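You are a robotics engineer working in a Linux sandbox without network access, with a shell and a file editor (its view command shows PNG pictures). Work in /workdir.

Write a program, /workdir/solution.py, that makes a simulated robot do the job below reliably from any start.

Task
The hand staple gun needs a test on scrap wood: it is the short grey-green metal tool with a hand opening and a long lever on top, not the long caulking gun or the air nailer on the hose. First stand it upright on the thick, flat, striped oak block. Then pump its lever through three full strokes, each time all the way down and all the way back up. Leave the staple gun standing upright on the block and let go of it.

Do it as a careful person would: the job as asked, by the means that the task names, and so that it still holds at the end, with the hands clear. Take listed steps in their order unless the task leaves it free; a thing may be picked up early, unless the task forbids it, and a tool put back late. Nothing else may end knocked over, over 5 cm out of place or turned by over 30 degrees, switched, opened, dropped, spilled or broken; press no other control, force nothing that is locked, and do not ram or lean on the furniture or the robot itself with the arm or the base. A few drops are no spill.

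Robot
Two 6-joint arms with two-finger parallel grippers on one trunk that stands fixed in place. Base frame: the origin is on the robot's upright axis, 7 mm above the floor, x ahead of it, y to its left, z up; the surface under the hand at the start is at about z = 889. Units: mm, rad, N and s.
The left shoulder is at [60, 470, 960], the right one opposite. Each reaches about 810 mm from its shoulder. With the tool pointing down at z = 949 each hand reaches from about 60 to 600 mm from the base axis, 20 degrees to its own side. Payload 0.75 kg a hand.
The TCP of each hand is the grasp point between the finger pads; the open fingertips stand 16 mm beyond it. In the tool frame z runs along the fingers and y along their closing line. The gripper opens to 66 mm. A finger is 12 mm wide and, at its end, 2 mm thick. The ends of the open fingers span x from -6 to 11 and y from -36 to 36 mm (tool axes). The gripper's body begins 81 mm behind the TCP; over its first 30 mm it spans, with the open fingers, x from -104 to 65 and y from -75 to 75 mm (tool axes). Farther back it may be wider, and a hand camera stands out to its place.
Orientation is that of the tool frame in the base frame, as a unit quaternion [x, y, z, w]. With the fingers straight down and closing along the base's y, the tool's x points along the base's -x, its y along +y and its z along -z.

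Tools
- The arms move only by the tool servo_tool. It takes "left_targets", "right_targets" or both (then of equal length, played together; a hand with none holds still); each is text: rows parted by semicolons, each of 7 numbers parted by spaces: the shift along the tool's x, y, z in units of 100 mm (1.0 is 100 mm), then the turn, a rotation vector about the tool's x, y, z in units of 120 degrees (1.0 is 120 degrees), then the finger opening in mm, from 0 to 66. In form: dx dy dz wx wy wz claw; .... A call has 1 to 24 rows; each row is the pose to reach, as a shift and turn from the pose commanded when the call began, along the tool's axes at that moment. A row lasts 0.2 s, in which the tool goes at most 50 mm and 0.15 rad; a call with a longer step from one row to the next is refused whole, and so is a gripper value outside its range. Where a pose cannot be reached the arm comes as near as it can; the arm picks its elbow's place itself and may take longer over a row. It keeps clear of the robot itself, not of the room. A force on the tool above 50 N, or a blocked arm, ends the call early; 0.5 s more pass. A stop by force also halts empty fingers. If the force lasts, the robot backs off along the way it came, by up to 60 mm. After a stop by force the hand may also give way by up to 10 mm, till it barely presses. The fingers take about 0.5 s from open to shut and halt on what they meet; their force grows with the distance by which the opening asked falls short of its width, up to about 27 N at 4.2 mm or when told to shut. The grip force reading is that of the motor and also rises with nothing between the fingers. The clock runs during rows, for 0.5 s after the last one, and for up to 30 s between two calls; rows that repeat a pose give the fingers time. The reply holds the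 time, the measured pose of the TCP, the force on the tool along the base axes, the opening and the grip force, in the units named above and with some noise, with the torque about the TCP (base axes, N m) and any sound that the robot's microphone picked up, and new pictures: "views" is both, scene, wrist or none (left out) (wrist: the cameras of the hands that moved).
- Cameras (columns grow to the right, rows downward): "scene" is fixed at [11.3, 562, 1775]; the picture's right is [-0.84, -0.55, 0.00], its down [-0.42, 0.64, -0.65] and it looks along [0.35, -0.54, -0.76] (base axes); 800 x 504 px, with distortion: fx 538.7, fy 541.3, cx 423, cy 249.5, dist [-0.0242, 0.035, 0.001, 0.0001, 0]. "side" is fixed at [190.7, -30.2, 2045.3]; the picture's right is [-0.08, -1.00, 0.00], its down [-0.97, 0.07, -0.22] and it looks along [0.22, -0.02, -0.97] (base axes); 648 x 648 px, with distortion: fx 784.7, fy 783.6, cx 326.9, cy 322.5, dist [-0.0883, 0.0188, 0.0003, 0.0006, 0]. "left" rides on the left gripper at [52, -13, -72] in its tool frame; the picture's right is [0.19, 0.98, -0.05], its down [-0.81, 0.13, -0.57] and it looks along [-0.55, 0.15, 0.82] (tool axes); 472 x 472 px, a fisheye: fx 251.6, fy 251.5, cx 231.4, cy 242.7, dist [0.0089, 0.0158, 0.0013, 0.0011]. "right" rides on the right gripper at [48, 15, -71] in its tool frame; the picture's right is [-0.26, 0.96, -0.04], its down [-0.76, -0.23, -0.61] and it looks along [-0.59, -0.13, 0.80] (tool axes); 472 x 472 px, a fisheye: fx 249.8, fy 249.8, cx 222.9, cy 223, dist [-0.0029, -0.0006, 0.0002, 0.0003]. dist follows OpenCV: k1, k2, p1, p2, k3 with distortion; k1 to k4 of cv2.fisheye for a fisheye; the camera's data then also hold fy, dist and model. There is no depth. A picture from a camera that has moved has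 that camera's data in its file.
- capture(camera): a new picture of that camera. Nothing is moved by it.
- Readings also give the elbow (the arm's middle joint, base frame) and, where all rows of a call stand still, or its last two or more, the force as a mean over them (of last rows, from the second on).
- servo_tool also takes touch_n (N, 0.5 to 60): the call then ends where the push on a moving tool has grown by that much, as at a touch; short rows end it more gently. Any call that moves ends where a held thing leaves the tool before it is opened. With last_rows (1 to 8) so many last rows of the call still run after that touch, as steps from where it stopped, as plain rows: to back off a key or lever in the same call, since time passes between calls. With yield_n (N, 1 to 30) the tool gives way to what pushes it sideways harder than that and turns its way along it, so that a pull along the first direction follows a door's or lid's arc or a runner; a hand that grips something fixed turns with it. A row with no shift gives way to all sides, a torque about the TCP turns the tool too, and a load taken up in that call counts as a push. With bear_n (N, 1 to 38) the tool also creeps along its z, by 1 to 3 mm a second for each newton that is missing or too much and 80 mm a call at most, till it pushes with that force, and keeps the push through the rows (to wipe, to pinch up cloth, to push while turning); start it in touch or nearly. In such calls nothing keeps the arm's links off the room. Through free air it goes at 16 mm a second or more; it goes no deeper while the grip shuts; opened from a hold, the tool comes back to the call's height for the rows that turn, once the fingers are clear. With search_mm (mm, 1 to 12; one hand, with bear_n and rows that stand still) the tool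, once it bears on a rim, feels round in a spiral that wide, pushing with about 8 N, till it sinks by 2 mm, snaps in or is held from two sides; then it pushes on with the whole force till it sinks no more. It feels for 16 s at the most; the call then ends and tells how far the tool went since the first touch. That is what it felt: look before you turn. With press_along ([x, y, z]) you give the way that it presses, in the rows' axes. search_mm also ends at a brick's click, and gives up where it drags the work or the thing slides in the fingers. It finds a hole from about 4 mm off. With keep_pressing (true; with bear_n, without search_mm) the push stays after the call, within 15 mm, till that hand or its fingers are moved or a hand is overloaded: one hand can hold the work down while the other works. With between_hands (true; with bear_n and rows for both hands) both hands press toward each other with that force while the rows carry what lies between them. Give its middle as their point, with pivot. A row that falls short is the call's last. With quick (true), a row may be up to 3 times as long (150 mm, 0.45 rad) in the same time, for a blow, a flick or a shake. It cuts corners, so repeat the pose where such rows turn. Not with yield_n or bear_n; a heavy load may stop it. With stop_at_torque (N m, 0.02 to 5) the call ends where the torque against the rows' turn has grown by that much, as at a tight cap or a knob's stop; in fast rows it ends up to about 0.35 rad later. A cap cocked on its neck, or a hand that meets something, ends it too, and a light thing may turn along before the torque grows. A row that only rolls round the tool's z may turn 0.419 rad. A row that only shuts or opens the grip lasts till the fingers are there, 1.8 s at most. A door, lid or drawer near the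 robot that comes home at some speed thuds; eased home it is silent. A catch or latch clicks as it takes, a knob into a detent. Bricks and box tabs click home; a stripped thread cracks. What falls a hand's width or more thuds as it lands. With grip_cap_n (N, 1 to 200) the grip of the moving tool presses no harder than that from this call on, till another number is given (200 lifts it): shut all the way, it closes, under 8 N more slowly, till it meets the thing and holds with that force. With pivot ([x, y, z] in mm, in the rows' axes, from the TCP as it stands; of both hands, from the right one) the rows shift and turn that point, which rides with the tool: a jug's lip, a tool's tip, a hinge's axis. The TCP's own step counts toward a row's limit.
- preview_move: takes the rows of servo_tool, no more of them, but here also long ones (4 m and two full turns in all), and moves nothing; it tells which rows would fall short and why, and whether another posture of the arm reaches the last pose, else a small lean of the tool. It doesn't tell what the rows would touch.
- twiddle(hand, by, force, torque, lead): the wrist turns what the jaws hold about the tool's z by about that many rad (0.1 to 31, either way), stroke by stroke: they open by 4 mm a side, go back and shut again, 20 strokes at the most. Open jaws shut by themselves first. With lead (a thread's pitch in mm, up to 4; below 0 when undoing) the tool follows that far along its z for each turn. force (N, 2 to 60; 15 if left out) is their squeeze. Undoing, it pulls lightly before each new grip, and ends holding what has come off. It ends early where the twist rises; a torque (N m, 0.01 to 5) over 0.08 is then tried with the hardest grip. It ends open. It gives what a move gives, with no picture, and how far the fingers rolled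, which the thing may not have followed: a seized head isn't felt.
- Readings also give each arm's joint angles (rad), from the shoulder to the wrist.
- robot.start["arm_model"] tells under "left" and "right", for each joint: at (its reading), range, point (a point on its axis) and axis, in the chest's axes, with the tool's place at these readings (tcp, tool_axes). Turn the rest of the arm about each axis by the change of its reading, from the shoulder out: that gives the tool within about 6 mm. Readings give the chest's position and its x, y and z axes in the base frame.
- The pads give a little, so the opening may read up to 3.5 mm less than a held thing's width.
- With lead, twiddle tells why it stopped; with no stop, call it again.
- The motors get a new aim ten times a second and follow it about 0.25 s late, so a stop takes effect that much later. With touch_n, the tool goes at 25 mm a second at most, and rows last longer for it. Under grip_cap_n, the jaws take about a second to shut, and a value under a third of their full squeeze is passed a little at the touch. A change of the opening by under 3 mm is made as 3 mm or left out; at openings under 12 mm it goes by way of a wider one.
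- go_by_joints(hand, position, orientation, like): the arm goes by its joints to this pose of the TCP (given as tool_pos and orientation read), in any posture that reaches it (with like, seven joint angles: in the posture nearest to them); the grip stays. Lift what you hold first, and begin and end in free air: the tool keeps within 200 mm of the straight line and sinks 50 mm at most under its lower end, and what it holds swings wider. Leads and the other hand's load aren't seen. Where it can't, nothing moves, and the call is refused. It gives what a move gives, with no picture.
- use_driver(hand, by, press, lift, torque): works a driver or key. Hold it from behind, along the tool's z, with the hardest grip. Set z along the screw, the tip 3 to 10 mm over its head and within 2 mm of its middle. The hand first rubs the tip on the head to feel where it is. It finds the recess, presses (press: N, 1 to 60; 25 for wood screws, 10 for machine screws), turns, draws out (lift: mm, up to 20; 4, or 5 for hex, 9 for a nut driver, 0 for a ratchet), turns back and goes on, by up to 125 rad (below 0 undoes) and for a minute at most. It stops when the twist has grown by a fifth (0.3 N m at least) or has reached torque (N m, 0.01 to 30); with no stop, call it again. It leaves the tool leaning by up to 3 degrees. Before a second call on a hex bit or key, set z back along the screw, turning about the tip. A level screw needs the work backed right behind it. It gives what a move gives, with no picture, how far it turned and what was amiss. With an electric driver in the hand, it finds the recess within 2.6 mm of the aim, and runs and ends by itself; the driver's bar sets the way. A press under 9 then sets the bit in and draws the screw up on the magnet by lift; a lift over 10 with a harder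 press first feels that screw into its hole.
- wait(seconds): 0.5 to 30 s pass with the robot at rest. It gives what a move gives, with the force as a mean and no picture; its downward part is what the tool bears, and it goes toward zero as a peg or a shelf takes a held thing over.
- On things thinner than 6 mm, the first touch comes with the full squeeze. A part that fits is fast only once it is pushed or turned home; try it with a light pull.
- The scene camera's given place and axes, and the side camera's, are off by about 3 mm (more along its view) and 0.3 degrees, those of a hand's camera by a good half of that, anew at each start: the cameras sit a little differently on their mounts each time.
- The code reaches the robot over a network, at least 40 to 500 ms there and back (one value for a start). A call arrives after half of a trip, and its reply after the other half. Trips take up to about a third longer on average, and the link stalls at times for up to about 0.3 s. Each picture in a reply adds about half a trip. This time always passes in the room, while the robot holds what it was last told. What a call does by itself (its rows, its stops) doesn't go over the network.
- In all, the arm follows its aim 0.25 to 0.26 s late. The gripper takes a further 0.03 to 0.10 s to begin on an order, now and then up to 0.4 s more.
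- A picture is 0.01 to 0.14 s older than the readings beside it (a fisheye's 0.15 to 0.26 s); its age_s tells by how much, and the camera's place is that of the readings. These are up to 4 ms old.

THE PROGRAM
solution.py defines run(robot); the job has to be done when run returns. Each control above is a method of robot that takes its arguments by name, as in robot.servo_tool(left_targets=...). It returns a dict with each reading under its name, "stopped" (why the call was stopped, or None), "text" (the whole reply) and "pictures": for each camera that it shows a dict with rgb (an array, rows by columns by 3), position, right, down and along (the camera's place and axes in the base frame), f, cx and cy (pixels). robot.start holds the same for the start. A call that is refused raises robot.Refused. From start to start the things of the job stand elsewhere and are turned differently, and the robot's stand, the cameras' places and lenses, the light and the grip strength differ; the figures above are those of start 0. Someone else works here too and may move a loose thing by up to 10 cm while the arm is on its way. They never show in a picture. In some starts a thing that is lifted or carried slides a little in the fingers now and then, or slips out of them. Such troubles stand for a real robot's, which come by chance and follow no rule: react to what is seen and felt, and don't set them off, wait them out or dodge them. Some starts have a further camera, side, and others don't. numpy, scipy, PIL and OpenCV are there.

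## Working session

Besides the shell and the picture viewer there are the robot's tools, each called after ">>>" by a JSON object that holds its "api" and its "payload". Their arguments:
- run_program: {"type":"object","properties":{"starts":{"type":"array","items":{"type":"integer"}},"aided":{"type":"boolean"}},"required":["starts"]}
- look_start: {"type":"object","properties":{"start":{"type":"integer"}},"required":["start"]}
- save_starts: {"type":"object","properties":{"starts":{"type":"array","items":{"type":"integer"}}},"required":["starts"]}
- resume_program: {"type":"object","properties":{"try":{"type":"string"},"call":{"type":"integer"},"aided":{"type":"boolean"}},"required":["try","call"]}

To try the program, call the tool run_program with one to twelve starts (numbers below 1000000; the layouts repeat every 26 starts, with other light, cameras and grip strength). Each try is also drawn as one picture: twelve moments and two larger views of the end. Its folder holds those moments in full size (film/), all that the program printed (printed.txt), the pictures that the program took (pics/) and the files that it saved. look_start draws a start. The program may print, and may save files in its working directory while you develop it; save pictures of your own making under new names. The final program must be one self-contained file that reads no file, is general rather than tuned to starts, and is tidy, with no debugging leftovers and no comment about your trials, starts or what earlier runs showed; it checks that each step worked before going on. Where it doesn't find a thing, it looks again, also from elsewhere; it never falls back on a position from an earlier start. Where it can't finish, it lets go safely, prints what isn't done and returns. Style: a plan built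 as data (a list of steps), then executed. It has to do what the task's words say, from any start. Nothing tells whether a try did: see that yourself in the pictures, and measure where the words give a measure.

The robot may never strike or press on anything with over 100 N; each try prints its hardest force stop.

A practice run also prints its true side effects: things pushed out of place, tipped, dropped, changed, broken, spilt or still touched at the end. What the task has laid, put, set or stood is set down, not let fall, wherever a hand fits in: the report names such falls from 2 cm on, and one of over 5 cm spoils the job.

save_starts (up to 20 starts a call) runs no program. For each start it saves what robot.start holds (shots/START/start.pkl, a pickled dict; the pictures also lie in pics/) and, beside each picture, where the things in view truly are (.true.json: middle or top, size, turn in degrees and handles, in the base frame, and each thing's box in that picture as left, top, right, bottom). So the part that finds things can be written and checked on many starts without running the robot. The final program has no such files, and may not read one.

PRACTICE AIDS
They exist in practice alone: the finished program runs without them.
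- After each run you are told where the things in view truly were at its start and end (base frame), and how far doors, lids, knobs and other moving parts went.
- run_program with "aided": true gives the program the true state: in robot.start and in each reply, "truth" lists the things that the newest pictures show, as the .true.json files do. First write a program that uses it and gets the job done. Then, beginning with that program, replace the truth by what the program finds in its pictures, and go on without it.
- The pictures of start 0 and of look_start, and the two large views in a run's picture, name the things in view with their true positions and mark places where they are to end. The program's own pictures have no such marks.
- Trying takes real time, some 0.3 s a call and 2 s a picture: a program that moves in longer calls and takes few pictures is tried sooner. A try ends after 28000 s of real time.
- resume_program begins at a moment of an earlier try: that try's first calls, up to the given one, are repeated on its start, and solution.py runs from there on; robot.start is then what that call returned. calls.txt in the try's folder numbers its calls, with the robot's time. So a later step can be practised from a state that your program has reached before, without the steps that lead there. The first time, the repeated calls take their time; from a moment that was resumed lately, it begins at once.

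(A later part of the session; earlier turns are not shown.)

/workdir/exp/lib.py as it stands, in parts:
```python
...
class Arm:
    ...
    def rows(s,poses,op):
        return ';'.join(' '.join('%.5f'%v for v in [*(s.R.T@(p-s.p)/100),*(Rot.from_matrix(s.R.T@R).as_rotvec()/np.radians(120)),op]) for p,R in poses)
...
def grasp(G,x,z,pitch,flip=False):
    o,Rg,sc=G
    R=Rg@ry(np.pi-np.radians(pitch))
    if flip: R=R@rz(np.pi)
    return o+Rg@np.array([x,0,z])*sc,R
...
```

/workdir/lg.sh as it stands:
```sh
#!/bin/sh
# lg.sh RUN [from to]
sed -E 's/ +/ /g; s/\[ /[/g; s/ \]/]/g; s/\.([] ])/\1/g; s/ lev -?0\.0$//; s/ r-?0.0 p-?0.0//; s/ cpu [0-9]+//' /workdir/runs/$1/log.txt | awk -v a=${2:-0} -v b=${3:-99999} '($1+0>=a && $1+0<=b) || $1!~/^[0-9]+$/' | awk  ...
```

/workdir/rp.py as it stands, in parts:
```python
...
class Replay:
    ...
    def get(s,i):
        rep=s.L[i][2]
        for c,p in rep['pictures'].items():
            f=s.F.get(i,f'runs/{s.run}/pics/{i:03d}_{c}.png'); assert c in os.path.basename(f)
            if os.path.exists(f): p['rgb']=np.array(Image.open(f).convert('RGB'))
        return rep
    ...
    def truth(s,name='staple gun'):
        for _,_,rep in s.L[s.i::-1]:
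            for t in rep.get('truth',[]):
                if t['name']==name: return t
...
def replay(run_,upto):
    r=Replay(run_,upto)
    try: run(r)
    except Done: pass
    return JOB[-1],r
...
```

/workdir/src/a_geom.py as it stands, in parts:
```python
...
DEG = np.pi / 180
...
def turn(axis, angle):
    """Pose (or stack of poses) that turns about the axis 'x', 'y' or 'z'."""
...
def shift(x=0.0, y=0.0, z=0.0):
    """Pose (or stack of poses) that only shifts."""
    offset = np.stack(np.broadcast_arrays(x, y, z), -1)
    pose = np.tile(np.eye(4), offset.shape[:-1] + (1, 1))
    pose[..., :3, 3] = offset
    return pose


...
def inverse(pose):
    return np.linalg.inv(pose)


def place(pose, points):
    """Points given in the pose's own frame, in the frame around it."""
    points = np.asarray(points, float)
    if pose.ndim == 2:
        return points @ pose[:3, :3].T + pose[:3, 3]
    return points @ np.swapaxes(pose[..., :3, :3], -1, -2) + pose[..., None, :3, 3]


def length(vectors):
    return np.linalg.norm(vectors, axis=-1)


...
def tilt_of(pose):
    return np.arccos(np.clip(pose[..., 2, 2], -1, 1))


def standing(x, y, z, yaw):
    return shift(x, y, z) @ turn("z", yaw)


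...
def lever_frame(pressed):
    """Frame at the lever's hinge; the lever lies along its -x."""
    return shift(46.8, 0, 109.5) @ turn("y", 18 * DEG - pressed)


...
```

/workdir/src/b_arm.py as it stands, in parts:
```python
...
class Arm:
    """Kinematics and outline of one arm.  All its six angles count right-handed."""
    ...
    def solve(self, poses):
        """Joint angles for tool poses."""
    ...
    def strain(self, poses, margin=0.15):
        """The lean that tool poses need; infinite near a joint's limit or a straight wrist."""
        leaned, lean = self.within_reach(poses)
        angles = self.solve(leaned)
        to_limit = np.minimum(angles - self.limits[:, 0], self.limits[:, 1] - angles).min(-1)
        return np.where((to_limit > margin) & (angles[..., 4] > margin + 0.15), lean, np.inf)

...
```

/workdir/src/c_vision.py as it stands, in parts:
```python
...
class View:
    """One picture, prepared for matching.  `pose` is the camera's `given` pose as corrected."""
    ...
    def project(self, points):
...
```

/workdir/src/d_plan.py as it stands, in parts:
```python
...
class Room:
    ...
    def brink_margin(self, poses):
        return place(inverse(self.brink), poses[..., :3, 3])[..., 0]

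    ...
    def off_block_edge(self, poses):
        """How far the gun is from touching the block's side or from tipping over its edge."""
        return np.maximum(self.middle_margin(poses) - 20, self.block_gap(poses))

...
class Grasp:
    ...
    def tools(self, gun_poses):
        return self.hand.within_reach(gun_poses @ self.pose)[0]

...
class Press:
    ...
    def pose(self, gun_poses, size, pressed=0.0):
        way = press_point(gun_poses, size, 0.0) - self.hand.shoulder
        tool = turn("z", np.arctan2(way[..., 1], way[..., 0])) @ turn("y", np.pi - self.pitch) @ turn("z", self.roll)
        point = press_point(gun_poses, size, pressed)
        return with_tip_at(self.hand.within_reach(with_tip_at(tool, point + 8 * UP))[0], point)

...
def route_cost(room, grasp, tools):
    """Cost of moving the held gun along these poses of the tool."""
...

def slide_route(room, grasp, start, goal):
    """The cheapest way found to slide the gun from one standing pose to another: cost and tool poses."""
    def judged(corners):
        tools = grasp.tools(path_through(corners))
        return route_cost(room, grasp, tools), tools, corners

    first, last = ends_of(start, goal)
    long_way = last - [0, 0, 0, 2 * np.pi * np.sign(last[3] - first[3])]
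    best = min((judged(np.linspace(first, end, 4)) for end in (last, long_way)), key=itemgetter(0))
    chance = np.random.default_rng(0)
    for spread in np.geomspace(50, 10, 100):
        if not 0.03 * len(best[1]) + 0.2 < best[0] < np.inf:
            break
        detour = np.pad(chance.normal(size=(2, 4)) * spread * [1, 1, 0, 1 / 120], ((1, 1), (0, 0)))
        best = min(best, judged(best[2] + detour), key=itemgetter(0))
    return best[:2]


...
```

>>> {"api": "run_program", "payload": {"starts": [269,295,267,282,264,276,273,281,260,271], "aided": true}}

```text
start 269: the program ran to its end; ended at 802 s after 424 calls; force stops 0; side effects: none; picture: runs/024_start269/film.png
truly, at the start (base frame, mm): staple gun middle [698.0, 216.0, 1037.0], turned -23.0 degrees; oak worktop offcut middle [688.0, -214.0, 995.0], turned 106.0 degrees; staple gun lever middle [671.0, 227.0, 1119.0], turned to -0.0 degrees (shut 0.0, open 24.0)
truly, at the end (base frame, mm): staple gun middle [649.0, 45.0, 1037.0], turned -110.0 degrees; oak worktop offcut middle [688.0, -214.0, 995.0], turned 106.0 degrees; staple gun lever middle [659.0, 73.0, 1119.0], turned to -0.0 degrees (shut 0.0, open 24.0)
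truly, parts that move: staple gun lever turns from 0 (shut) to 24 (open) degrees: -0 at the start, -0 to 1.2 on the way, -0 at the end; caulking gun trigger turns from 0 (shut) to 24 (open) degrees: -0 at the start, -0 to -0 on the way, -0 at the end; marking bench drawer slides from 0 (shut) to 343 (open) mm: 0 at the start, 0 to 0 on the way, 0 at the end; nailer safety nose slides from 0 (shut) to 9 (open) mm: -0 at the start, -0 to -0 on the way, -0 at the end
Not done: there is no clear way for the staple gun. The staple gun was not seen standing on the block; 0 of 3 strokes were made.
77 slide there is no clear way for gun / 130 slide there is no clear way for gun / 176 slide there is no clear way for gun / 223 slide there is no clear way for gun / 268 slide there is no clear way for gun / 315 slide there is no clear way for gun / 360 slide there is no clear way for gun / 405 slide there is no clear way for gun

start 295: the program ran to its end; ended at 802 s after 481 calls; force stops 0; side effects: none; picture: runs/024_start295/film.png
truly, at the start (base frame, mm): staple gun middle [698.0, 216.0, 1037.0], turned -23.0 degrees; oak worktop offcut middle [688.0, -214.0, 995.0], turned 106.0 degrees; staple gun lever middle [671.0, 227.0, 1119.0], turned to -0.0 degrees (shut 0.0, open 24.0)
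truly, at the end (base frame, mm): staple gun middle [652.0, 41.0, 1037.0], turned -110.0 degrees; oak worktop offcut middle [688.0, -214.0, 995.0], turned 106.0 degrees; staple gun lever middle [663.0, 69.0, 1119.0], turned to -0.0 degrees (shut 0.0, open 24.0)
truly, parts that move: staple gun lever turns from 0 (shut) to 24 (open) degrees: -0 at the start, -0 to 2 on the way, -0 at the end; caulking gun trigger turns from 0 (shut) to 24 (open) degrees: -0 at the start, -0 to -0 on the way, -0 at the end; marking bench drawer slides from 0 (shut) to 343 (open) mm: 0 at the start, 0 to 0 on the way, 0 at the end; nailer safety nose slides from 0 (shut) to 9 (open) mm: -0 at the start, -0 to -0 on the way, -0 at the end
Not done: there is no clear way for the staple gun. The staple gun was not seen standing on the block; 0 of 3 strokes were made.
89 slide there is no clear way for gun / 143 slide there is no clear way for gun / 198 slide there is no clear way for gun / 251 slide there is no clear way for gun / 304 slide there is no clear way for gun / 356 slide there is no clear way for gun / 408 slide there is no clear way for gun / 460 slide there is no clear way for gun

start 267: the program ran to its end; ended at 359 s after 269 calls; force stops 0; side effects: none; picture: runs/024_start267/film.png
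truly, at the start (base frame, mm): staple gun middle [470.0, 102.0, 1026.0], turned 26.0 degrees; oak worktop offcut middle [440.0, -208.0, 985.0], turned -120.0 degrees; staple gun lever middle [444.0, 89.0, 1108.0], turned to -0.0 degrees (shut 0.0, open 24.0); caulking gun middle [626.0, 512.0, 988.0], turned 2.0 degrees; nozzle cap middle [581.0, 327.0, 994.0], turned 2.0 degrees; nailer magazine middle [640.0, -398.0, 1008.0], slid to 0.0 (shut 0.0, open 117.0); nailer magazine catch middle [678.0, -468.0, 1008.0], slid to -0.0 (shut 0.0, open 3.0); nailer safety nose middle [613.0, -253.0, 997.0], slid to -0.0 (shut 0.0, open 9.0); caulking gun trigger middle [647.0, 623.0, 985.0], turned to -0.0 degrees (shut 0.0, open 24.0); caulking gun rod middle [570.0, 757.0, 993.0], slid to 0.0 (shut 0.0, open 144.0)
truly, at the end (base frame, mm): staple gun middle [423.0, -170.0, 1067.0], turned -122.0 degrees; oak worktop offcut middle [441.0, -208.0, 985.0], turned -120.0 degrees; staple gun lever middle [439.0, -145.0, 1148.0], turned to -0.0 degrees (shut 0.0, open 24.0); nozzle cap middle [581.0, 327.0, 994.0], turned 2.0 degrees; caulking gun middle [626.0, 512.0, 988.0], turned 2.0 degrees; nailer magazine middle [640.0, -398.0, 1008.0], slid to 0.0 (shut 0.0, open 117.0)
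truly, parts that move: staple gun lever turns from 0 (shut) to 24 (open) degrees: -0 at the start, -0 to 24 on the way, -0 at the end; nailer magazine slides from 0 (shut) to 117 (open) mm: 0 at the start, 0 to 0 on the way, 0 at the end; nailer magazine catch slides from 0 (shut) to 3 (open) mm: -0 at the start, -0 to -0 on the way, -0 at the end; nailer safety nose slides from 0 (shut) to 9 (open) mm: -0 at the start, -0 to -0 on the way, -0 at the end; caulking gun trigger turns from 0 (shut) to 24 (open) degrees: -0 at the start, -0 to -0 on the way, -0 at the end; caulking gun rod slides from 0 (shut) to 144 (open) mm: 0 at the start, 0 to 0 on the way, 0 at the end; marking bench drawer slides from 0 (shut) to 341 (open) mm: 0 at the start, 0 to 0 on the way, 0 at the end; nailer trigger slides from 0 (shut) to 7 (open) mm: -0 at the start, -0 to -0 on the way, -0 at the end

start 282: the program ran to its end; ended at 298 s after 257 calls; force stops 0; side effects: none; picture: runs/024_start282/film.png
truly, at the start (base frame, mm): staple gun middle [653.0, 114.0, 928.0], turned 78.0 degrees; oak worktop offcut middle [501.0, -238.0, 887.0], turned 98.0 degrees; staple gun lever middle [647.0, 85.0, 1009.0], turned to -0.0 degrees (shut 0.0, open 24.0); caulking gun rod middle [472.0, 657.0, 895.0], slid to 0.0 (shut 0.0, open 143.0); caulking gun middle [687.0, 529.0, 890.0], turned 48.0 degrees; caulking gun trigger middle [622.0, 620.0, 887.0], turned to -0.0 degrees (shut 0.0, open 24.0)
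truly, at the end (base frame, mm): staple gun middle [459.0, -236.0, 968.0], turned 99.0 degrees; oak worktop offcut middle [501.0, -238.0, 887.0], turned 98.0 degrees; staple gun lever middle [463.0, -264.0, 1049.0], turned to -0.0 degrees (shut 0.0, open 24.0)
truly, parts that move: staple gun lever turns from 0 (shut) to 24 (open) degrees: -0 at the start, -0 to 24 on the way, -0 at the end; caulking gun rod slides from 0 (shut) to 143 (open) mm: 0 at the start, 0 to 0 on the way, 0 at the end; caulking gun trigger turns from 0 (shut) to 24 (open) degrees: -0 at the start, -0 to -0 on the way, -0 at the end; marking bench drawer slides from 0 (shut) to 338 (open) mm: 0 at the start, 0 to 0 on the way, 0 at the end; nailer safety nose slides from 0 (shut) to 8 (open) mm: -0 at the start, -0 to -0 on the way, -0 at the end; iron heat dial turns from 0 (shut) to 270 (open) degrees: 0 at the start, 0 to 0 on the way, 0 at the end; nailer magazine slides from 0 (shut) to 116 (open) mm: 0 at the start, 0 to 0 on the way, 0 at the end; nailer trigger slides from 0 (shut) to 7 (open) mm: -0 at the start, -0 to -0 on the way, -0 at the end

start 264: the program ran to its end; ended at 422 s after 299 calls; force stops 0; side effects: none; picture: runs/024_start264/film.png
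truly, at the start (base frame, mm): staple gun middle [566.0, 46.0, 858.0], turned -48.0 degrees; oak worktop offcut middle [526.0, -169.0, 821.0], turned 84.0 degrees; staple gun lever middle [548.0, 66.0, 932.0], turned to -0.0 degrees (shut 0.0, open 24.0)
truly, at the end (base frame, mm): staple gun middle [509.0, -165.0, 895.0], turned -108.0 degrees; oak worktop offcut middle [526.0, -169.0, 821.0], turned 84.0 degrees; staple gun lever middle [518.0, -140.0, 968.0], turned to -0.0 degrees (shut 0.0, open 24.0)
truly, parts that move: staple gun lever turns from 0 (shut) to 24 (open) degrees: -0 at the start, -0 to 24 on the way, -0 at the end; nailer safety nose slides from 0 (shut) to 8 (open) mm: -0 at the start, -0 to -0 on the way, -0 at the end; marking bench drawer slides from 0 (shut) to 307 (open) mm: 0 at the start, 0 to 0 on the way, 0 at the end; nailer trigger slides from 0 (shut) to 7 (open) mm: -0 at the start, -0 to -0 on the way, -0 at the end; nailer magazine slides from 0 (shut) to 106 (open) mm: 0 at the start, 0 to 0 on the way, 0 at the end; nailer magazine catch slides from 0 (shut) to 3 (open) mm: -0 at the start, -0 to -0 on the way, -0 at the end; samples bench drawer slides from 0 (shut) to 307 (open) mm: 45 at the start, 45 to 45 on the way, 45 at the end; air coupler collar slides from 0 (shut) to 6 (open) mm: -0 at the start, -0 to -0 on the way, -0 at the end
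246 finish gun does not stand well on the block

start 276: the program ran to its end; ended at 241 s after 253 calls; force stops 0; side effects: none; picture: runs/024_start276/film.png
truly, at the start (base frame, mm): staple gun middle [483.0, 6.0, 1058.0], turned 44.0 degrees; oak worktop offcut middle [510.0, -358.0, 1017.0], turned 7.0 degrees; staple gun lever middle [462.0, -14.0, 1139.0], turned to -0.0 degrees (shut 0.0, open 24.0); caulking gun middle [649.0, 424.0, 1019.0], turned -1.0 degrees; caulking gun rod middle [605.0, 672.0, 1025.0], slid to 0.0 (shut 0.0, open 143.0); nozzle cap middle [595.0, 242.0, 1025.0], turned -1.0 degrees; caulking gun trigger middle [675.0, 534.0, 1016.0], turned to -0.0 degrees (shut 0.0, open 24.0); nailer safety nose middle [693.0, -335.0, 1029.0], slid to -0.0 (shut 0.0, open 9.0); tile wedge middle [468.0, 525.0, 756.0], turned -19.0 degrees; nailer magazine middle [732.0, -477.0, 1039.0], slid to 0.0 (shut 0.0, open 117.0); brad box middle [448.0, 621.0, 764.0], turned -92.0 degrees
truly, at the end (base frame, mm): staple gun middle [516.0, -326.0, 1098.0], turned 19.0 degrees; oak worktop offcut middle [510.0, -358.0, 1017.0], turned 7.0 degrees; staple gun lever middle [488.0, -336.0, 1180.0], turned to -0.0 degrees (shut 0.0, open 24.0); caulking gun middle [649.0, 424.0, 1019.0], turned -1.0 degrees; nozzle cap middle [595.0, 242.0, 1025.0], turned -1.0 degrees
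truly, parts that move: staple gun lever turns from 0 (shut) to 24 (open) degrees: -0 at the start, -0 to 24 on the way, -0 at the end; caulking gun rod slides from 0 (shut) to 143 (open) mm: 0 at the start, 0 to 0 on the way, 0 at the end; caulking gun trigger turns from 0 (shut) to 24 (open) degrees: -0 at the start, -0 to -0 on the way, -0 at the end; nailer safety nose slides from 0 (shut) to 9 (open) mm: -0 at the start, -0 to -0 on the way, -0 at the end; nailer magazine slides from 0 (shut) to 117 (open) mm: 0 at the start, 0 to 0 on the way, 0 at the end; marking bench drawer slides from 0 (shut) to 340 (open) mm: 0 at the start, 0 to 0 on the way, 0 at the end; nailer trigger slides from 0 (shut) to 7 (open) mm: -0 at the start, -0 to -0 on the way, -0 at the end; nailer magazine catch slides from 0 (shut) to 3 (open) mm: -0 at the start, -0 to -0 on the way, -0 at the end

start 273: the program ran to its end; ended at 261 s after 229 calls; force stops 0; side effects: none; picture: runs/024_start273/film.png
truly, at the start (base frame, mm): staple gun middle [490.0, 433.0, 1055.0], turned 178.0 degrees; oak worktop offcut middle [449.0, -65.0, 1014.0], turned 100.0 degrees; staple gun lever middle [519.0, 432.0, 1135.0], turned to -0.0 degrees (shut 0.0, open 24.0); nozzle cap middle [579.0, 623.0, 1022.0], turned 40.0 degrees; caulking gun middle [501.0, 794.0, 1016.0], turned 40.0 degrees; plywood shelf middle [710.0, 478.0, 1064.0], turned -93.0 degrees; shelf cradle middle [710.0, 478.0, 1028.0], turned -93.0 degrees
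truly, at the end (base frame, mm): staple gun middle [417.0, -80.0, 1094.0], turned 99.0 degrees; oak worktop offcut middle [449.0, -65.0, 1014.0], turned 100.0 degrees; staple gun lever middle [421.0, -109.0, 1175.0], turned to -0.0 degrees (shut 0.0, open 24.0)
truly, parts that move: staple gun lever turns from 0 (shut) to 24 (open) degrees: -0 at the start, -0 to 24 on the way, -0 at the end; caulking gun rod slides from 0 (shut) to 142 (open) mm: 0 at the start, 0 to 0 on the way, 0 at the end; caulking gun trigger turns from 0 (shut) to 24 (open) degrees: -0 at the start, -0 to -0 on the way, -0 at the end; nailer safety nose slides from 0 (shut) to 8 (open) mm: -0 at the start, -0 to -0 on the way, -0 at the end; marking bench drawer slides from 0 (shut) to 336 (open) mm: 0 at the start, 0 to 0 on the way, 0 at the end; nailer trigger slides from 0 (shut) to 7 (open) mm: -0 at the start, -0 to -0 on the way, -0 at the end; nailer magazine slides from 0 (shut) to 115 (open) mm: 0 at the start, 0 to 0 on the way, 0 at the end; nailer magazine catch slides from 0 (shut) to 3 (open) mm: -0 at the start, -0 to -0 on the way, -0 at the end

start 281: the program ran to its end; ended at 276 s after 247 calls; force stops 0; side effects: none; picture: runs/024_start281/film.png
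truly, at the start (base frame, mm): staple gun middle [493.0, 253.0, 933.0], turned 2.0 degrees; oak worktop offcut middle [539.0, -41.0, 897.0], turned 88.0 degrees; staple gun lever middle [467.0, 252.0, 1006.0], turned to -0.0 degrees (shut 0.0, open 24.0); work light battery middle [-56.0, -674.0, 987.0], turned 140.0 degrees
truly, at the end (base frame, mm): staple gun middle [515.0, -40.0, 969.0], turned 100.0 degrees; oak worktop offcut middle [539.0, -41.0, 897.0], turned 88.0 degrees; staple gun lever middle [520.0, -66.0, 1042.0], turned to -0.0 degrees (shut 0.0, open 24.0)
truly, parts that move: staple gun lever turns from 0 (shut) to 24 (open) degrees: -0 at the start, -0 to 24 on the way, -0 at the end; caulking gun rod slides from 0 (shut) to 128 (open) mm: 0 at the start, 0 to 0 on the way, 0 at the end; caulking gun trigger turns from 0 (shut) to 24 (open) degrees: -0 at the start, -0 to -0 on the way, -0 at the end; marking bench drawer slides from 0 (shut) to 303 (open) mm: 0 at the start, 0 to 0 on the way, 0 at the end; nailer safety nose slides from 0 (shut) to 8 (open) mm: -0 at the start, -0 to -0 on the way, -0 at the end; nailer trigger slides from 0 (shut) to 7 (open) mm: -0 at the start, -0 to -0 on the way, -0 at the end; nailer magazine slides from 0 (shut) to 104 (open) mm: 0 at the start, 0 to 0 on the way, 0 at the end; nailer magazine catch slides from 0 (shut) to 3 (open) mm: -0 at the start, -0 to -0 on the way, -0 at the end

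start 260: the program ran to its end; ended at 279 s after 258 calls; force stops 0; side effects: none; picture: runs/024_start260/film.png
truly, at the start (base frame, mm): staple gun middle [532.0, 109.0, 949.0], turned -119.0 degrees; oak worktop offcut middle [404.0, -225.0, 909.0], turned 81.0 degrees; staple gun lever middle [547.0, 134.0, 1030.0], turned to -0.0 degrees (shut 0.0, open 24.0); caulking gun rod middle [427.0, 613.0, 916.0], slid to 0.0 (shut 0.0, open 142.0); caulking gun middle [632.0, 473.0, 911.0], turned 45.0 degrees; caulking gun trigger middle [573.0, 567.0, 908.0], turned to -0.0 degrees (shut 0.0, open 24.0); nailer magazine middle [614.0, -429.0, 931.0], slid to 0.0 (shut 0.0, open 116.0); nailer magazine catch middle [649.0, -500.0, 931.0], slid to -0.0 (shut 0.0, open 3.0); nailer safety nose middle [593.0, -286.0, 920.0], slid to -0.0 (shut 0.0, open 8.0)
truly, at the end (base frame, mm): staple gun middle [434.0, -206.0, 989.0], turned -135.0 degrees; oak worktop offcut middle [405.0, -225.0, 909.0], turned 81.0 degrees; staple gun lever middle [455.0, -185.0, 1070.0], turned to -0.0 degrees (shut 0.0, open 24.0)
truly, parts that move: staple gun lever turns from 0 (shut) to 24 (open) degrees: -0 at the start, -0 to 24 on the way, -0 at the end; caulking gun rod slides from 0 (shut) to 142 (open) mm: 0 at the start, 0 to 0 on the way, 0 at the end; caulking gun trigger turns from 0 (shut) to 24 (open) degrees: -0 at the start, -0 to -0 on the way, -0 at the end; nailer magazine slides from 0 (shut) to 116 (open) mm: 0 at the start, 0 to 0 on the way, 0 at the end; nailer magazine catch slides from 0 (shut) to 3 (open) mm: -0 at the start, -0 to -0 on the way, -0 at the end; nailer safety nose slides from 0 (shut) to 8 (open) mm: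 -0 at the start, -0 to -0 on the way, -0 at the end; nailer trigger slides from 0 (shut) to 7 (open) mm: -0 at the start, -0 to -0 on the way, -0 at the end; marking bench drawer slides from 0 (shut) to 337 (open) mm: 0 at the start, 0 to 0 on the way, 0 at the end

start 271: the program ran to its end; ended at 781 s after 300 calls; force stops 0; side effects: none; picture: runs/024_start271/film.png
truly, at the start (base frame, mm): staple gun middle [620.0, 208.0, 920.0], turned 88.0 degrees; oak worktop offcut middle [503.0, -86.0, 884.0], turned -94.0 degrees; staple gun lever middle [620.0, 182.0, 991.0], turned to -0.0 degrees (shut 0.0, open 24.0); nozzle cap middle [612.0, 366.0, 891.0], turned 24.0 degrees
truly, at the end (base frame, mm): staple gun middle [496.0, 82.0, 942.0], turned 47.0 degrees; oak worktop offcut middle [503.0, -86.0, 884.0], turned -94.0 degrees; staple gun lever middle [481.0, 88.0, 1016.0], turned to -0.0 degrees (shut 0.0, open 24.0)
truly, parts that move: staple gun lever turns from 0 (shut) to 24 (open) degrees: -0 at the start, -0 to 0.4 on the way, -0 at the end; caulking gun rod slides from 0 (shut) to 126 (open) mm: 0 at the start, 0 to 0 on the way, 0 at the end; iron heat dial turns from 0 (shut) to 270 (open) degrees: 0 at the start, 0 to 0 on the way, 0 at the end; marking bench drawer slides from 0 (shut) to 298 (open) mm: 0 at the start, 0 to 0 on the way, 0 at the end; nailer safety nose slides from 0 (shut) to 7 (open) mm: -0 at the start, -0 to -0 on the way, -0 at the end; caulking gun trigger turns from 0 (shut) to 24 (open) degrees: -0 at the start, -0 to -0 on the way, -0 at the end; nailer trigger slides from 0 (shut) to 7 (open) mm: -0 at the start, -0 to -0 on the way, -0 at the end; nailer magazine slides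 from 0 (shut) to 103 (open) mm: 0 at the start, 0 to 0 on the way, 0 at the end
Not done: the staple gun and the oak block were not both found. The staple gun was not seen standing on the block; 0 of 3 strokes were made.
52 look gun or the block is not where it was / 65 look gun or the block is not where it was / 102 survey gun and the oak block were not both f / 135 survey gun and the oak block were not both f / 168 survey gun and the oak block were not both f / 201 survey gun and the oak block were not both f / 234 survey gun and the oak block were not both f / 267 survey gun and the oak block were not both f /
```

```bash
cd /workdir; python chk.py '024*'; grep -l "NO SIDE" runs/024*/log.txt | cut -c10-17 | xargs; ./lg.sh 024_start271 12 70 | cut -c1-190
```

```text
024_start260 t277 peaks [24.0, 24.0, 24.0] F46 margin 12 tilt end 0 max 2 hi 62 takes 2 surveys 1 side 
024_start264 t421 peaks [24.0, 24.0, 24.0] F40 margin 37 tilt end 0 max 6 hi 57 takes 3 surveys 2  
024_start267 t356 peaks [24.0, 24.0, 24.0] F43 margin 21 tilt end 0 max 4 hi 57 takes 2 surveys 1 side 
024_start269 t801 peaks [] F0 margin -205 tilt end 0 max 6 hi 0 takes 9 surveys 9  
024_start271 t780 peaks [] F0 margin -118 tilt end 20 max 20 hi 39 takes 1 surveys 9  
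024_start273 t260 peaks [24.0, 24.0, 24.0] F42 margin 35 tilt end 0 max 8 hi 61 takes 1 surveys 1 side 
024_start276 t239 peaks [24.0, 24.0, 24.0] F42 margin 33 tilt end 0 max 7 hi 61 takes 2 surveys 1 side 
024_start281 t275 peaks [24.0, 24.0, 24.0] F45 margin 38 tilt end 0 max 4 hi 52 takes 2 surveys 1 side 
024_start282 t296 peaks [24.0, 24.0, 24.0] F45 margin 36 tilt end 0 max 15 hi 54 takes 2 surveys 1 side 
024_start295 t801 peaks [] F0 margin -201 tilt end 0 max 2 hi 0 takes 9 surveys 9 side 
start264 start269 start271
12 mv l z1065.4 e-2,3,-3 d141 L9 F-29,-6,-8 g66 | T [620 208 920] y88.0 t0
16 look [628.2 206.5 864] y88.5 err [8.2 -1.5 -2] 0.5 sup sc0.82/35 le0.63/66 ri0.71/18 blk 0.92 lv0 skew [1.9 6.3 3.5 1.8 3.2 1] 
17 mv l z1006.3 e0,2,-2 d132 L9 F-32,-7,-7 g66 
21 look [628.6 205.6 864] y88.2 err [8.6 -2.4 -2] 0.2 sup sc0.42/16 le0.74/92 ri0.71/18 blk 0.92 lv-2 skew [4.9 2.4 -4.1 2 4.6 0.9] 
22 mv l z958.8 e1,0,-10 d133 L21 F18,3,2 g66 
23 mv l z971.7 e0,1,-3 d135 L33 F36,8,3 g66 
24 mv l z971.4 d138 L34 F7,1,0 g22 
24 STEP slide [569 142.4 864 132]
28 look [632.1 201.9 861.3] y89.6 r-1.7 p1.8 err [10.5 -4.5 -4.7] 1.6 sup sc0.50/16 le0.88/71 ri0.62/18 blk 0.94 lv0 skew [5.1 1.1 -7.5 0.5 3.5 0.3] 
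29 mv l z967.7 e-1,2,-2 d214 L31 F26,5,0 g22 | T [598 202 920] y106.0 t0
30 mv l z967.9 e0,7,-2 d236 L30 F23,6,1 g22 | T [578 167 920] y116.0 t0
31 mv l z969.7 e-1,3,0 d249 L29 F20,4,0 g22 | T [564 143 920] y130.0 t1
31 STEP lower [555.5 155.1 967.7 130.7]
32 mv l z969.4 e0,3,6 d249 L7 F8,1,7 g22 | T [564 142 920] y130.0 t0
33 mv l z969.3 e1,4,12 d249 L1 F9,4,11 g22 | T [565 142 920] y131.0 t0
37 look [573.9 140.8 863.4] y130.2 r-0.2 p0.1 err [8.7 -1.2 -2.5] -0.8 sup sc0.79/30 le0.78/64 ri0.74/42 blk 0.93 lv0 skew [8 0.2 -7.3 -0.1 4.1 0.8] 
37 STEP lift_over [496.4 -56.5 899.5 121.5]
38 mv l z1018.5 e-1,0,-3 d234 L36 F-16,-1,-15 g22 | T [572 142 965] y131.0 t5
42 look [576.2 146.1 910.7] y131.3 r-0.2 p-4.9 err [7.1 -0.5 -0.5] 0.3 sup sc0.83/31 le0.74/59 ri0.81/34 blk 0.94 lv0 skew [7.4 1.9 -6.9 0.1 3.9 1.5] | T [572 143 965] y131.0 t5
43 mv l z1026.6 e-3,2,-3 d230 L25 F-23,0,-12 g22 | T [530 98 948] y128.0 t20
47 look [543.3 93.8 919.8] y128.9 r-2.7 p-6.7 err [15.2 -10.7 25.5] 0.9 sup sc0.36/42 le0.62/58 ri0.29/44 blk 0.93 lv28 skew [8.3 2.5 -7.3 0.5 3.7 1.6] 
48 mv l z1036.8 e-2,11,6 d211 L17 F-27,3,-9 g22 | T [514 43 958] y125.0 t19
52 !! SETBACK in look the staple gun or the block is not where it was
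52 look [543.3 93.8 919.8] y128.9 r-2.7 p-6.7 err [31.2 44.3 15.5] 3.9 sup sc0.36/42 le0.62/58 ri0.29/44 blk 0.93 lv28 skew [8.1 -0.5 -7.2 0.2 4.1 0.8] 
52 STEP get_clear
52 STEP set_down
53 mv l z1041.0 e-2,9,4 d196 L20 F-30,2,-12 g22 | T [519 30 963] y125.0 t18
53 STEP lower [519.9 8.2 1006.2 124.3]
54 mv l z1037.2 e-1,10,6 d197 L9 F13,2,8 g22 | T [519 33 960] y125.0 t15
55 mv l z1032.8 e2,9,12 d199 L4 F23,3,14 g22 | T [517 37 958] y125.0 t11
56 mv l z1032.2 e2,9,19 d201 L-2 F22,3,15 g22 | T [517 37 958] y125.0 t11 lev 0.2
60 look [551.7 10.1 927.5] y126.8 r-7.3 p0.8 err [28.8 -30.5 23.1] 1.8 sup sc0.33/49 le0.69/66 ri0.40/55 blk 0.86 lv28 skew [7.8 7.4 -6.7 0.8 3.6 2.4] | T [517 37 958] y125.0 t11 lev 0.4
60 STEP let_go
61 mv l z1025.5 d203 L4 F3,0,5 g66 | T [496 82 942] y47.0 t20
65 !! SETBACK in look the staple gun or the block is not where it was
65 look [551.7 10.1 899.5] y126.8 err [55.7 -71.9 11.5] 79.8 sup sc0.25/41 le0.32/80 ri0.31/58 blk 0.87 lv-2 skew [7.6 7.4 -6.9 0.8 3.6 2.4] 
66 mv l z1023.9 e0,-1,-2 d200 L9 F-25,-1,-5 g66 
67 mv l z1097.7 e-1,1,-2 d165 L10 F-28,0,-12 g66 
68 mv l z1300.6 e1,0,2 d230 L3 F9,0,15 g66 
70 mv l z1220.6 e0,-2,0 d253 L4 F10,-1,13 g66 
```

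```bash
cd /workdir && cat > crops.py <<'E'
# crops.py RUN lookcall... : raw crops of the looks that end at these calls
from rp import *
r=Replay(sys.argv[1],9999); rows=[]
for e in map(int,sys.argv[2:]):
    cs=[]; c=e
    while r.L[c][0]=='capture': cs.insert(0,c); c-=1
    r.i=e; t=np.array(r.truth()['centre']); ims=[]
    for c in cs:
        n,p=list(r.get(c)['pictures'].items())[0]; v=View(n,p,[])
        if length(v.eye-t)<260: ims.append(cv2.resize(p['rgb'],(330,330),interpolation=cv2.INTER_AREA)); continue
        u,w=v.project(t).astype(int); R=int(150*p['f']/length(v.eye-t))
        im=cv2.copyMakeBorder(p['rgb'],R,R,R,R,0)[max(w,0):w+2*R,max(u,0):u+2*R]; ims.append(cv2.resize(im,(330,330),interpolation=cv2.INTER_CUBIC))
    rows.append(np.hstack(ims))
W=max(x.shape[1] for x in rows)
Image.fromarray(np.vstack([np.pad(x,((0,0),(0,W-x.shape[1]),(0,0))) for x in rows])).save('v/a.png')
E
python crops.py 024_start271 42 47 65
```

```text
(no output)
```

View /workdir/v/a.png

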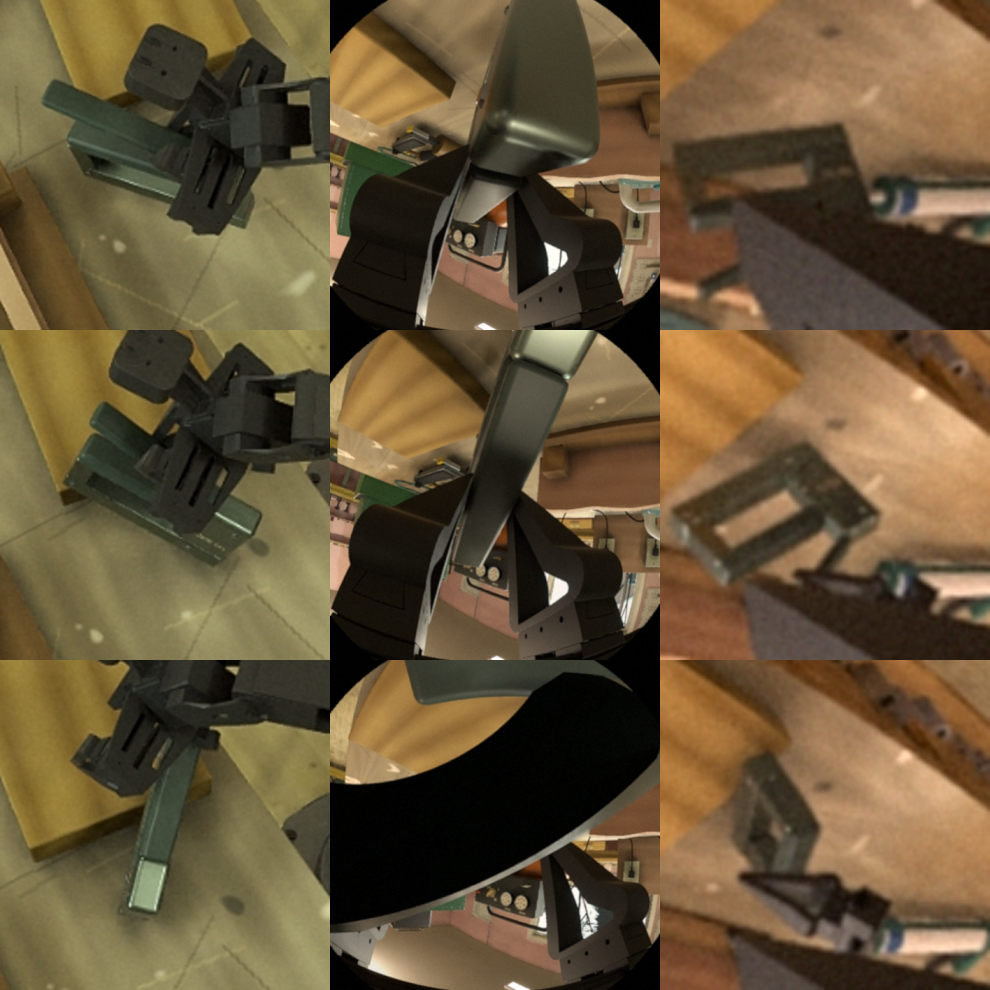

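```bash
cd /workdir && python - <<'E'
from rp import *
import re
r=Replay('024_start271',999); a=Arm(r.start,'left')
for i,p in ((33,0),(38,-5),(43,20),(48,19)):
    r.i=i; t=r.truth(); s=t['size'][0]/175
    G=standing(*t['centre'],t['yaw']*DEG)@turn('y',p*DEG)@shift(z=-57.5*s)
    L=G@shift(*lever_frame(0)[:3,3]*(s-1))@lever_frame(0)
    print(i,place(inverse(L),a.pose(r.L[i][2])[:3,3]),t['foot_top_z'],r.truth('oak worktop offcut')['foot_top_z'])
# clearance over block top at the looks of lift_over, true and as estimated
for d in sorted(glob.glob('runs/02[234]*')):
    r=Replay(d[5:],999); on=False; o=[]; bz=None
    for l in open(d+'/log.txt'):
        if 'STEP' in l: on='lift_over' in l
        m=re.search(r'^(\d+) +look \[ *(\S+) +(\S+) +(\S+) *\] y\S+ r(\S+) p(\S+)',l)
        if m and bz is None: bz=float(m[4])
        if m and on:
            r.i=int(m[1]); t=r.truth(); s=t['size'][0]/175
            est=float(m[4])-87.5*s*abs(float(m[6]))*DEG-15*abs(float(m[5]))*DEG-bz-38*s
            tr=t['foot_top_z'][0]-r.truth('oak worktop offcut')['foot_top_z'][1]
            o.append('%d(%+d)'%(tr,round(est-tr)))
    print(d[14:],*o,end=' | ')
E
```

```text
33 [-29.94  -0.59  -0.83] [866.0, 973.0] [866.0, 901.0]
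38 [-29.53   0.98   2.16] [905.0, 1026.0] [866.0, 901.0]
43 [-82.91   3.95   5.52] [870.0, 1027.0] [866.0, 901.0]
48 [-83.67   7.56   5.06] [880.0, 1036.0] [866.0, 901.0]
118 12(+2) 18(+1) 16(+1) 21(+0) | 119 10(+0) 24(+0) 24(-1) 27(+1) | 120 15(-1) 14(-1) 12(-2) | 121 15(+0) 19(+2) 21(+0) 20(+0) 21(+0) | 122 11(-1) 16(-1) 17(+0) 19(+0) | 123 14(+2) 19(+0) 17(-1) 21(+1) 22(+2) | 124 13(+3) 11(-3) 5(-2) 6(+1) | 125 9(-1) 16(-4) 17(+1) 20(+1) | 126 12(+0) 17(-1) 18(-2) | 127 21(+0) 12(+1) 10(+1) 12(+0) | 128 12(+2) 14(+2) 17(+1) 20(+1) | 129 14(+1) 21(-1) 20(-1) | 1008 6(+0) 11(-1) 7(+5) 6(+3) | 210 14(+0) 12(+0) 15(+1) 12(+1) | 211 19(-1) 15(+0) 22(+0) 20(+0) | 215 12(+0) 19(+1) 21(-2) 23(-1) | 219 14(-4) 21(-3) 13(-3) 15(-2) 14(-1) | 227 8(+1) 22(-6) 20(-1) 18(-2) | 228 11(+2) 10(+0) 6(-1) 4(-1) 1(-1) | 229 1(-2) 20(+0) 18(-1) 16(+0) | 230 15(+2) 20(+1) 17(-1) | 231 17(+1) 15(-2) 13(-1) 16(+1) | 233 -18(+4) 8(+2) 17(+1) | 50017 15(+1) 19(+2) 18(-2) 38(-12) 33(-1) | 260 11(+1) 20(+0) 22(+0) 22(+1) | 264 12(+3) 15(+4) 14(-7) 20(-13) | 267 13(+0) 11(+0) 2(+0) 16(-1) | 269 | 271 4(+0) -32(+42) -20(+30) | 273 6(-1) 16(+0) 20(+0) 10(+0) 21(-1) | 276 15(-1) 21(-1) 20(+1) | 281 10(+1) 16(+1) 7(+4) 10(+2) | 282 13(+1) 9(+1) 13(+1) | 295 | 
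```

```bash
cd /workdir; ./lg.sh 024_start264 226 282 | grep -v " mv " | cut -c1-170; ./lg.sh 024_start295 12 92 | grep -v " mv l" | cut -c1-180 | tail -14;  python - <<'E'
from rp import *
G=route_cost.__globals__; rc=slide_route; last=[]
def spy(room,grasp,a,b):
    c=rc(room,grasp,a,b); last[:]=[room,grasp,c[1],c[0]]; return c
G['slide_route']=spy
j,r=replay('024_start295',89); room,grasp,tools,c=last; h=grasp.hand; poses=tools@inverse(grasp.pose)
print(c,h.strain(tools,.05),h.solve(tools).max(0),h.solve(tools).min(0),room.off_block_edge(poses),tilt_of(poses)/DEG,room.brink_margin(poses))
E
```

```text
232 look [527 -135.3 839.4] y-107.5 err [2 -5.3 -0.5] 0.5 sup sc0.52/35 le0.69/23 ri0.85/36 blk 0.92 lv24 skew [1.9 -6.2 -0.2 -1.9 -0.6 1.2] 
232 STEP let_up
238 look [528.3 -133.8 839.4] y-107.3 err [1.3 -5.8 -0.5] 0.7 sup sc0.60/45 le0.70/41 ri0.82/38 blk 0.90 lv0 skew [1.6 -8 -0.4 -1.9 -1.3 2.1] 
238 STEP finish
246 look [528.3 -132.9 839.4] y-107.4 err [1.3 -4.9 -0.5] 0.6 sup sc0.63/51 le0.71/41 ri0.67/34 blk 0.92 lv-2 skew 
246 !! SETBACK in finish the staple gun does not stand well on the block
246 STEP get_clear
257 look [528.3 -132.1 839.4] y-107.5 err [1.3 -4.1 -0.5] 0.5 sup sc0.65/51 le0.73/41 ri0.72/34 blk 0.93 lv0 skew 
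257 STEP take R x12 p-8 [528.3 -132.1 839.4 -107.5]
263 look [528.6 -133.7 839.4] y-107.4 err [1.6 -5.7 -0.5] 0.6 sup sc0.47/34 le0.74/40 ri0.88/89 blk 0.91 lv-4 skew [1.7 -7.8 2.4 -1.2 -0.1 2.4] 
268 look [529 -134 839.4] y-107.4 err [2 -6 -0.5] 0.6 sup sc0.44/31 le0.72/38 ri0.86/99 blk 0.90 lv-2 skew [2.5 -6.6 2.6 -1.3 0.1 2.7] 
270 STEP slide [513.6 -172.7 839.4 -108.1]
274 look [527.7 -133.3 838.8] y-106.9 r-1.1 p-0.0 err [1.8 -5.6 -1.2] 1.1 sup sc0.54/7 le0.72/30 ri0.73/34 blk 0.91 lv0 skew [2.5 -7.4 2 -1.2 -0.3 2.3] 
276 STEP lower [508.8 -186.1 945.4 71.4]
282 look [507 -166.4 841.4] y-107.1 r-3.0 p1.2 err [0.4 -3.3 1.4] 0.9 sup sc0.73/22 le0.74/30 ri0.83/34 blk 0.91 lv0 skew [0.9 -7.3 2.2 -1.3 -0.6 2.5] 
282 STEP let_go
80 mv r z1074.6 e-6,0,-1 d98 L10 F-7,2,1 g66 
81 mv r z1072.4 e-8,-4,-5 d97 L20 F4,-1,2 g66 
82 mv r z1080.4 e-8,-3,1 d97 L35 F-11,1,-5 g66 
83 mv r z1079.0 e-9,-3,3 d97 L13 F-7,0,0 g66 
84 mv r z1076.2 d96 L15 F-4,1,0 g35 | T [643 45 1037] y-104.0 t0
84 STEP slide [614.2 -19.2 971.1 -156]
89 look [642.9 54.9 974.6] y-98.3 r0.6 p1.6 err [-1 8.3 -1.2] 5.7 sup sc0.14/28 si0.26/40 le0.76/56 ri0.85/32 blk 0.93 lv28 skew [11.6 -11.8 1.4 2.6 -0 -1.8] 
89 !! SETBACK in slide there is no clear way for the staple gun
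89 STEP get_clear
89 STEP set_down
90 mv r z1076.4 e6,-5,0 d96 L27 F18,-6,2 g35 
90 STEP lower [623 -20.7 1076.4 -68.3]
91 mv r z1076.3 e6,-5,6 d96 L20 F30,-8,6 g35 | T [644 45 1037] y-105.0 t0
92 mv r z1076.4 e6,-4,12 d95 L14 F-3,0,0 g35 | T [644 45 1037] y-106.0 t0
inf [ 0.  0.  0.  0.  0.  0. inf inf inf  0.  0.  0.  0.] [0.9  0.91 1.44 1.96 0.81 2.93] [ 0.48  0.43  0.59 -3.09  0.07 -2.15] [37.2  32.77 30.38 28.66 27.59 27.12 27.24 27.88 29.02 30.6  32.58 34.88 37.47] [1.51 0.   0.   0.   0.   0.   0.   0.   0.   0.   0.   0.   0.  ] [75.61 69.05 67.26 65.48 63.69 61.91 60.12 58.34 56.56 54.77 52.99 51.2  49.42]
```

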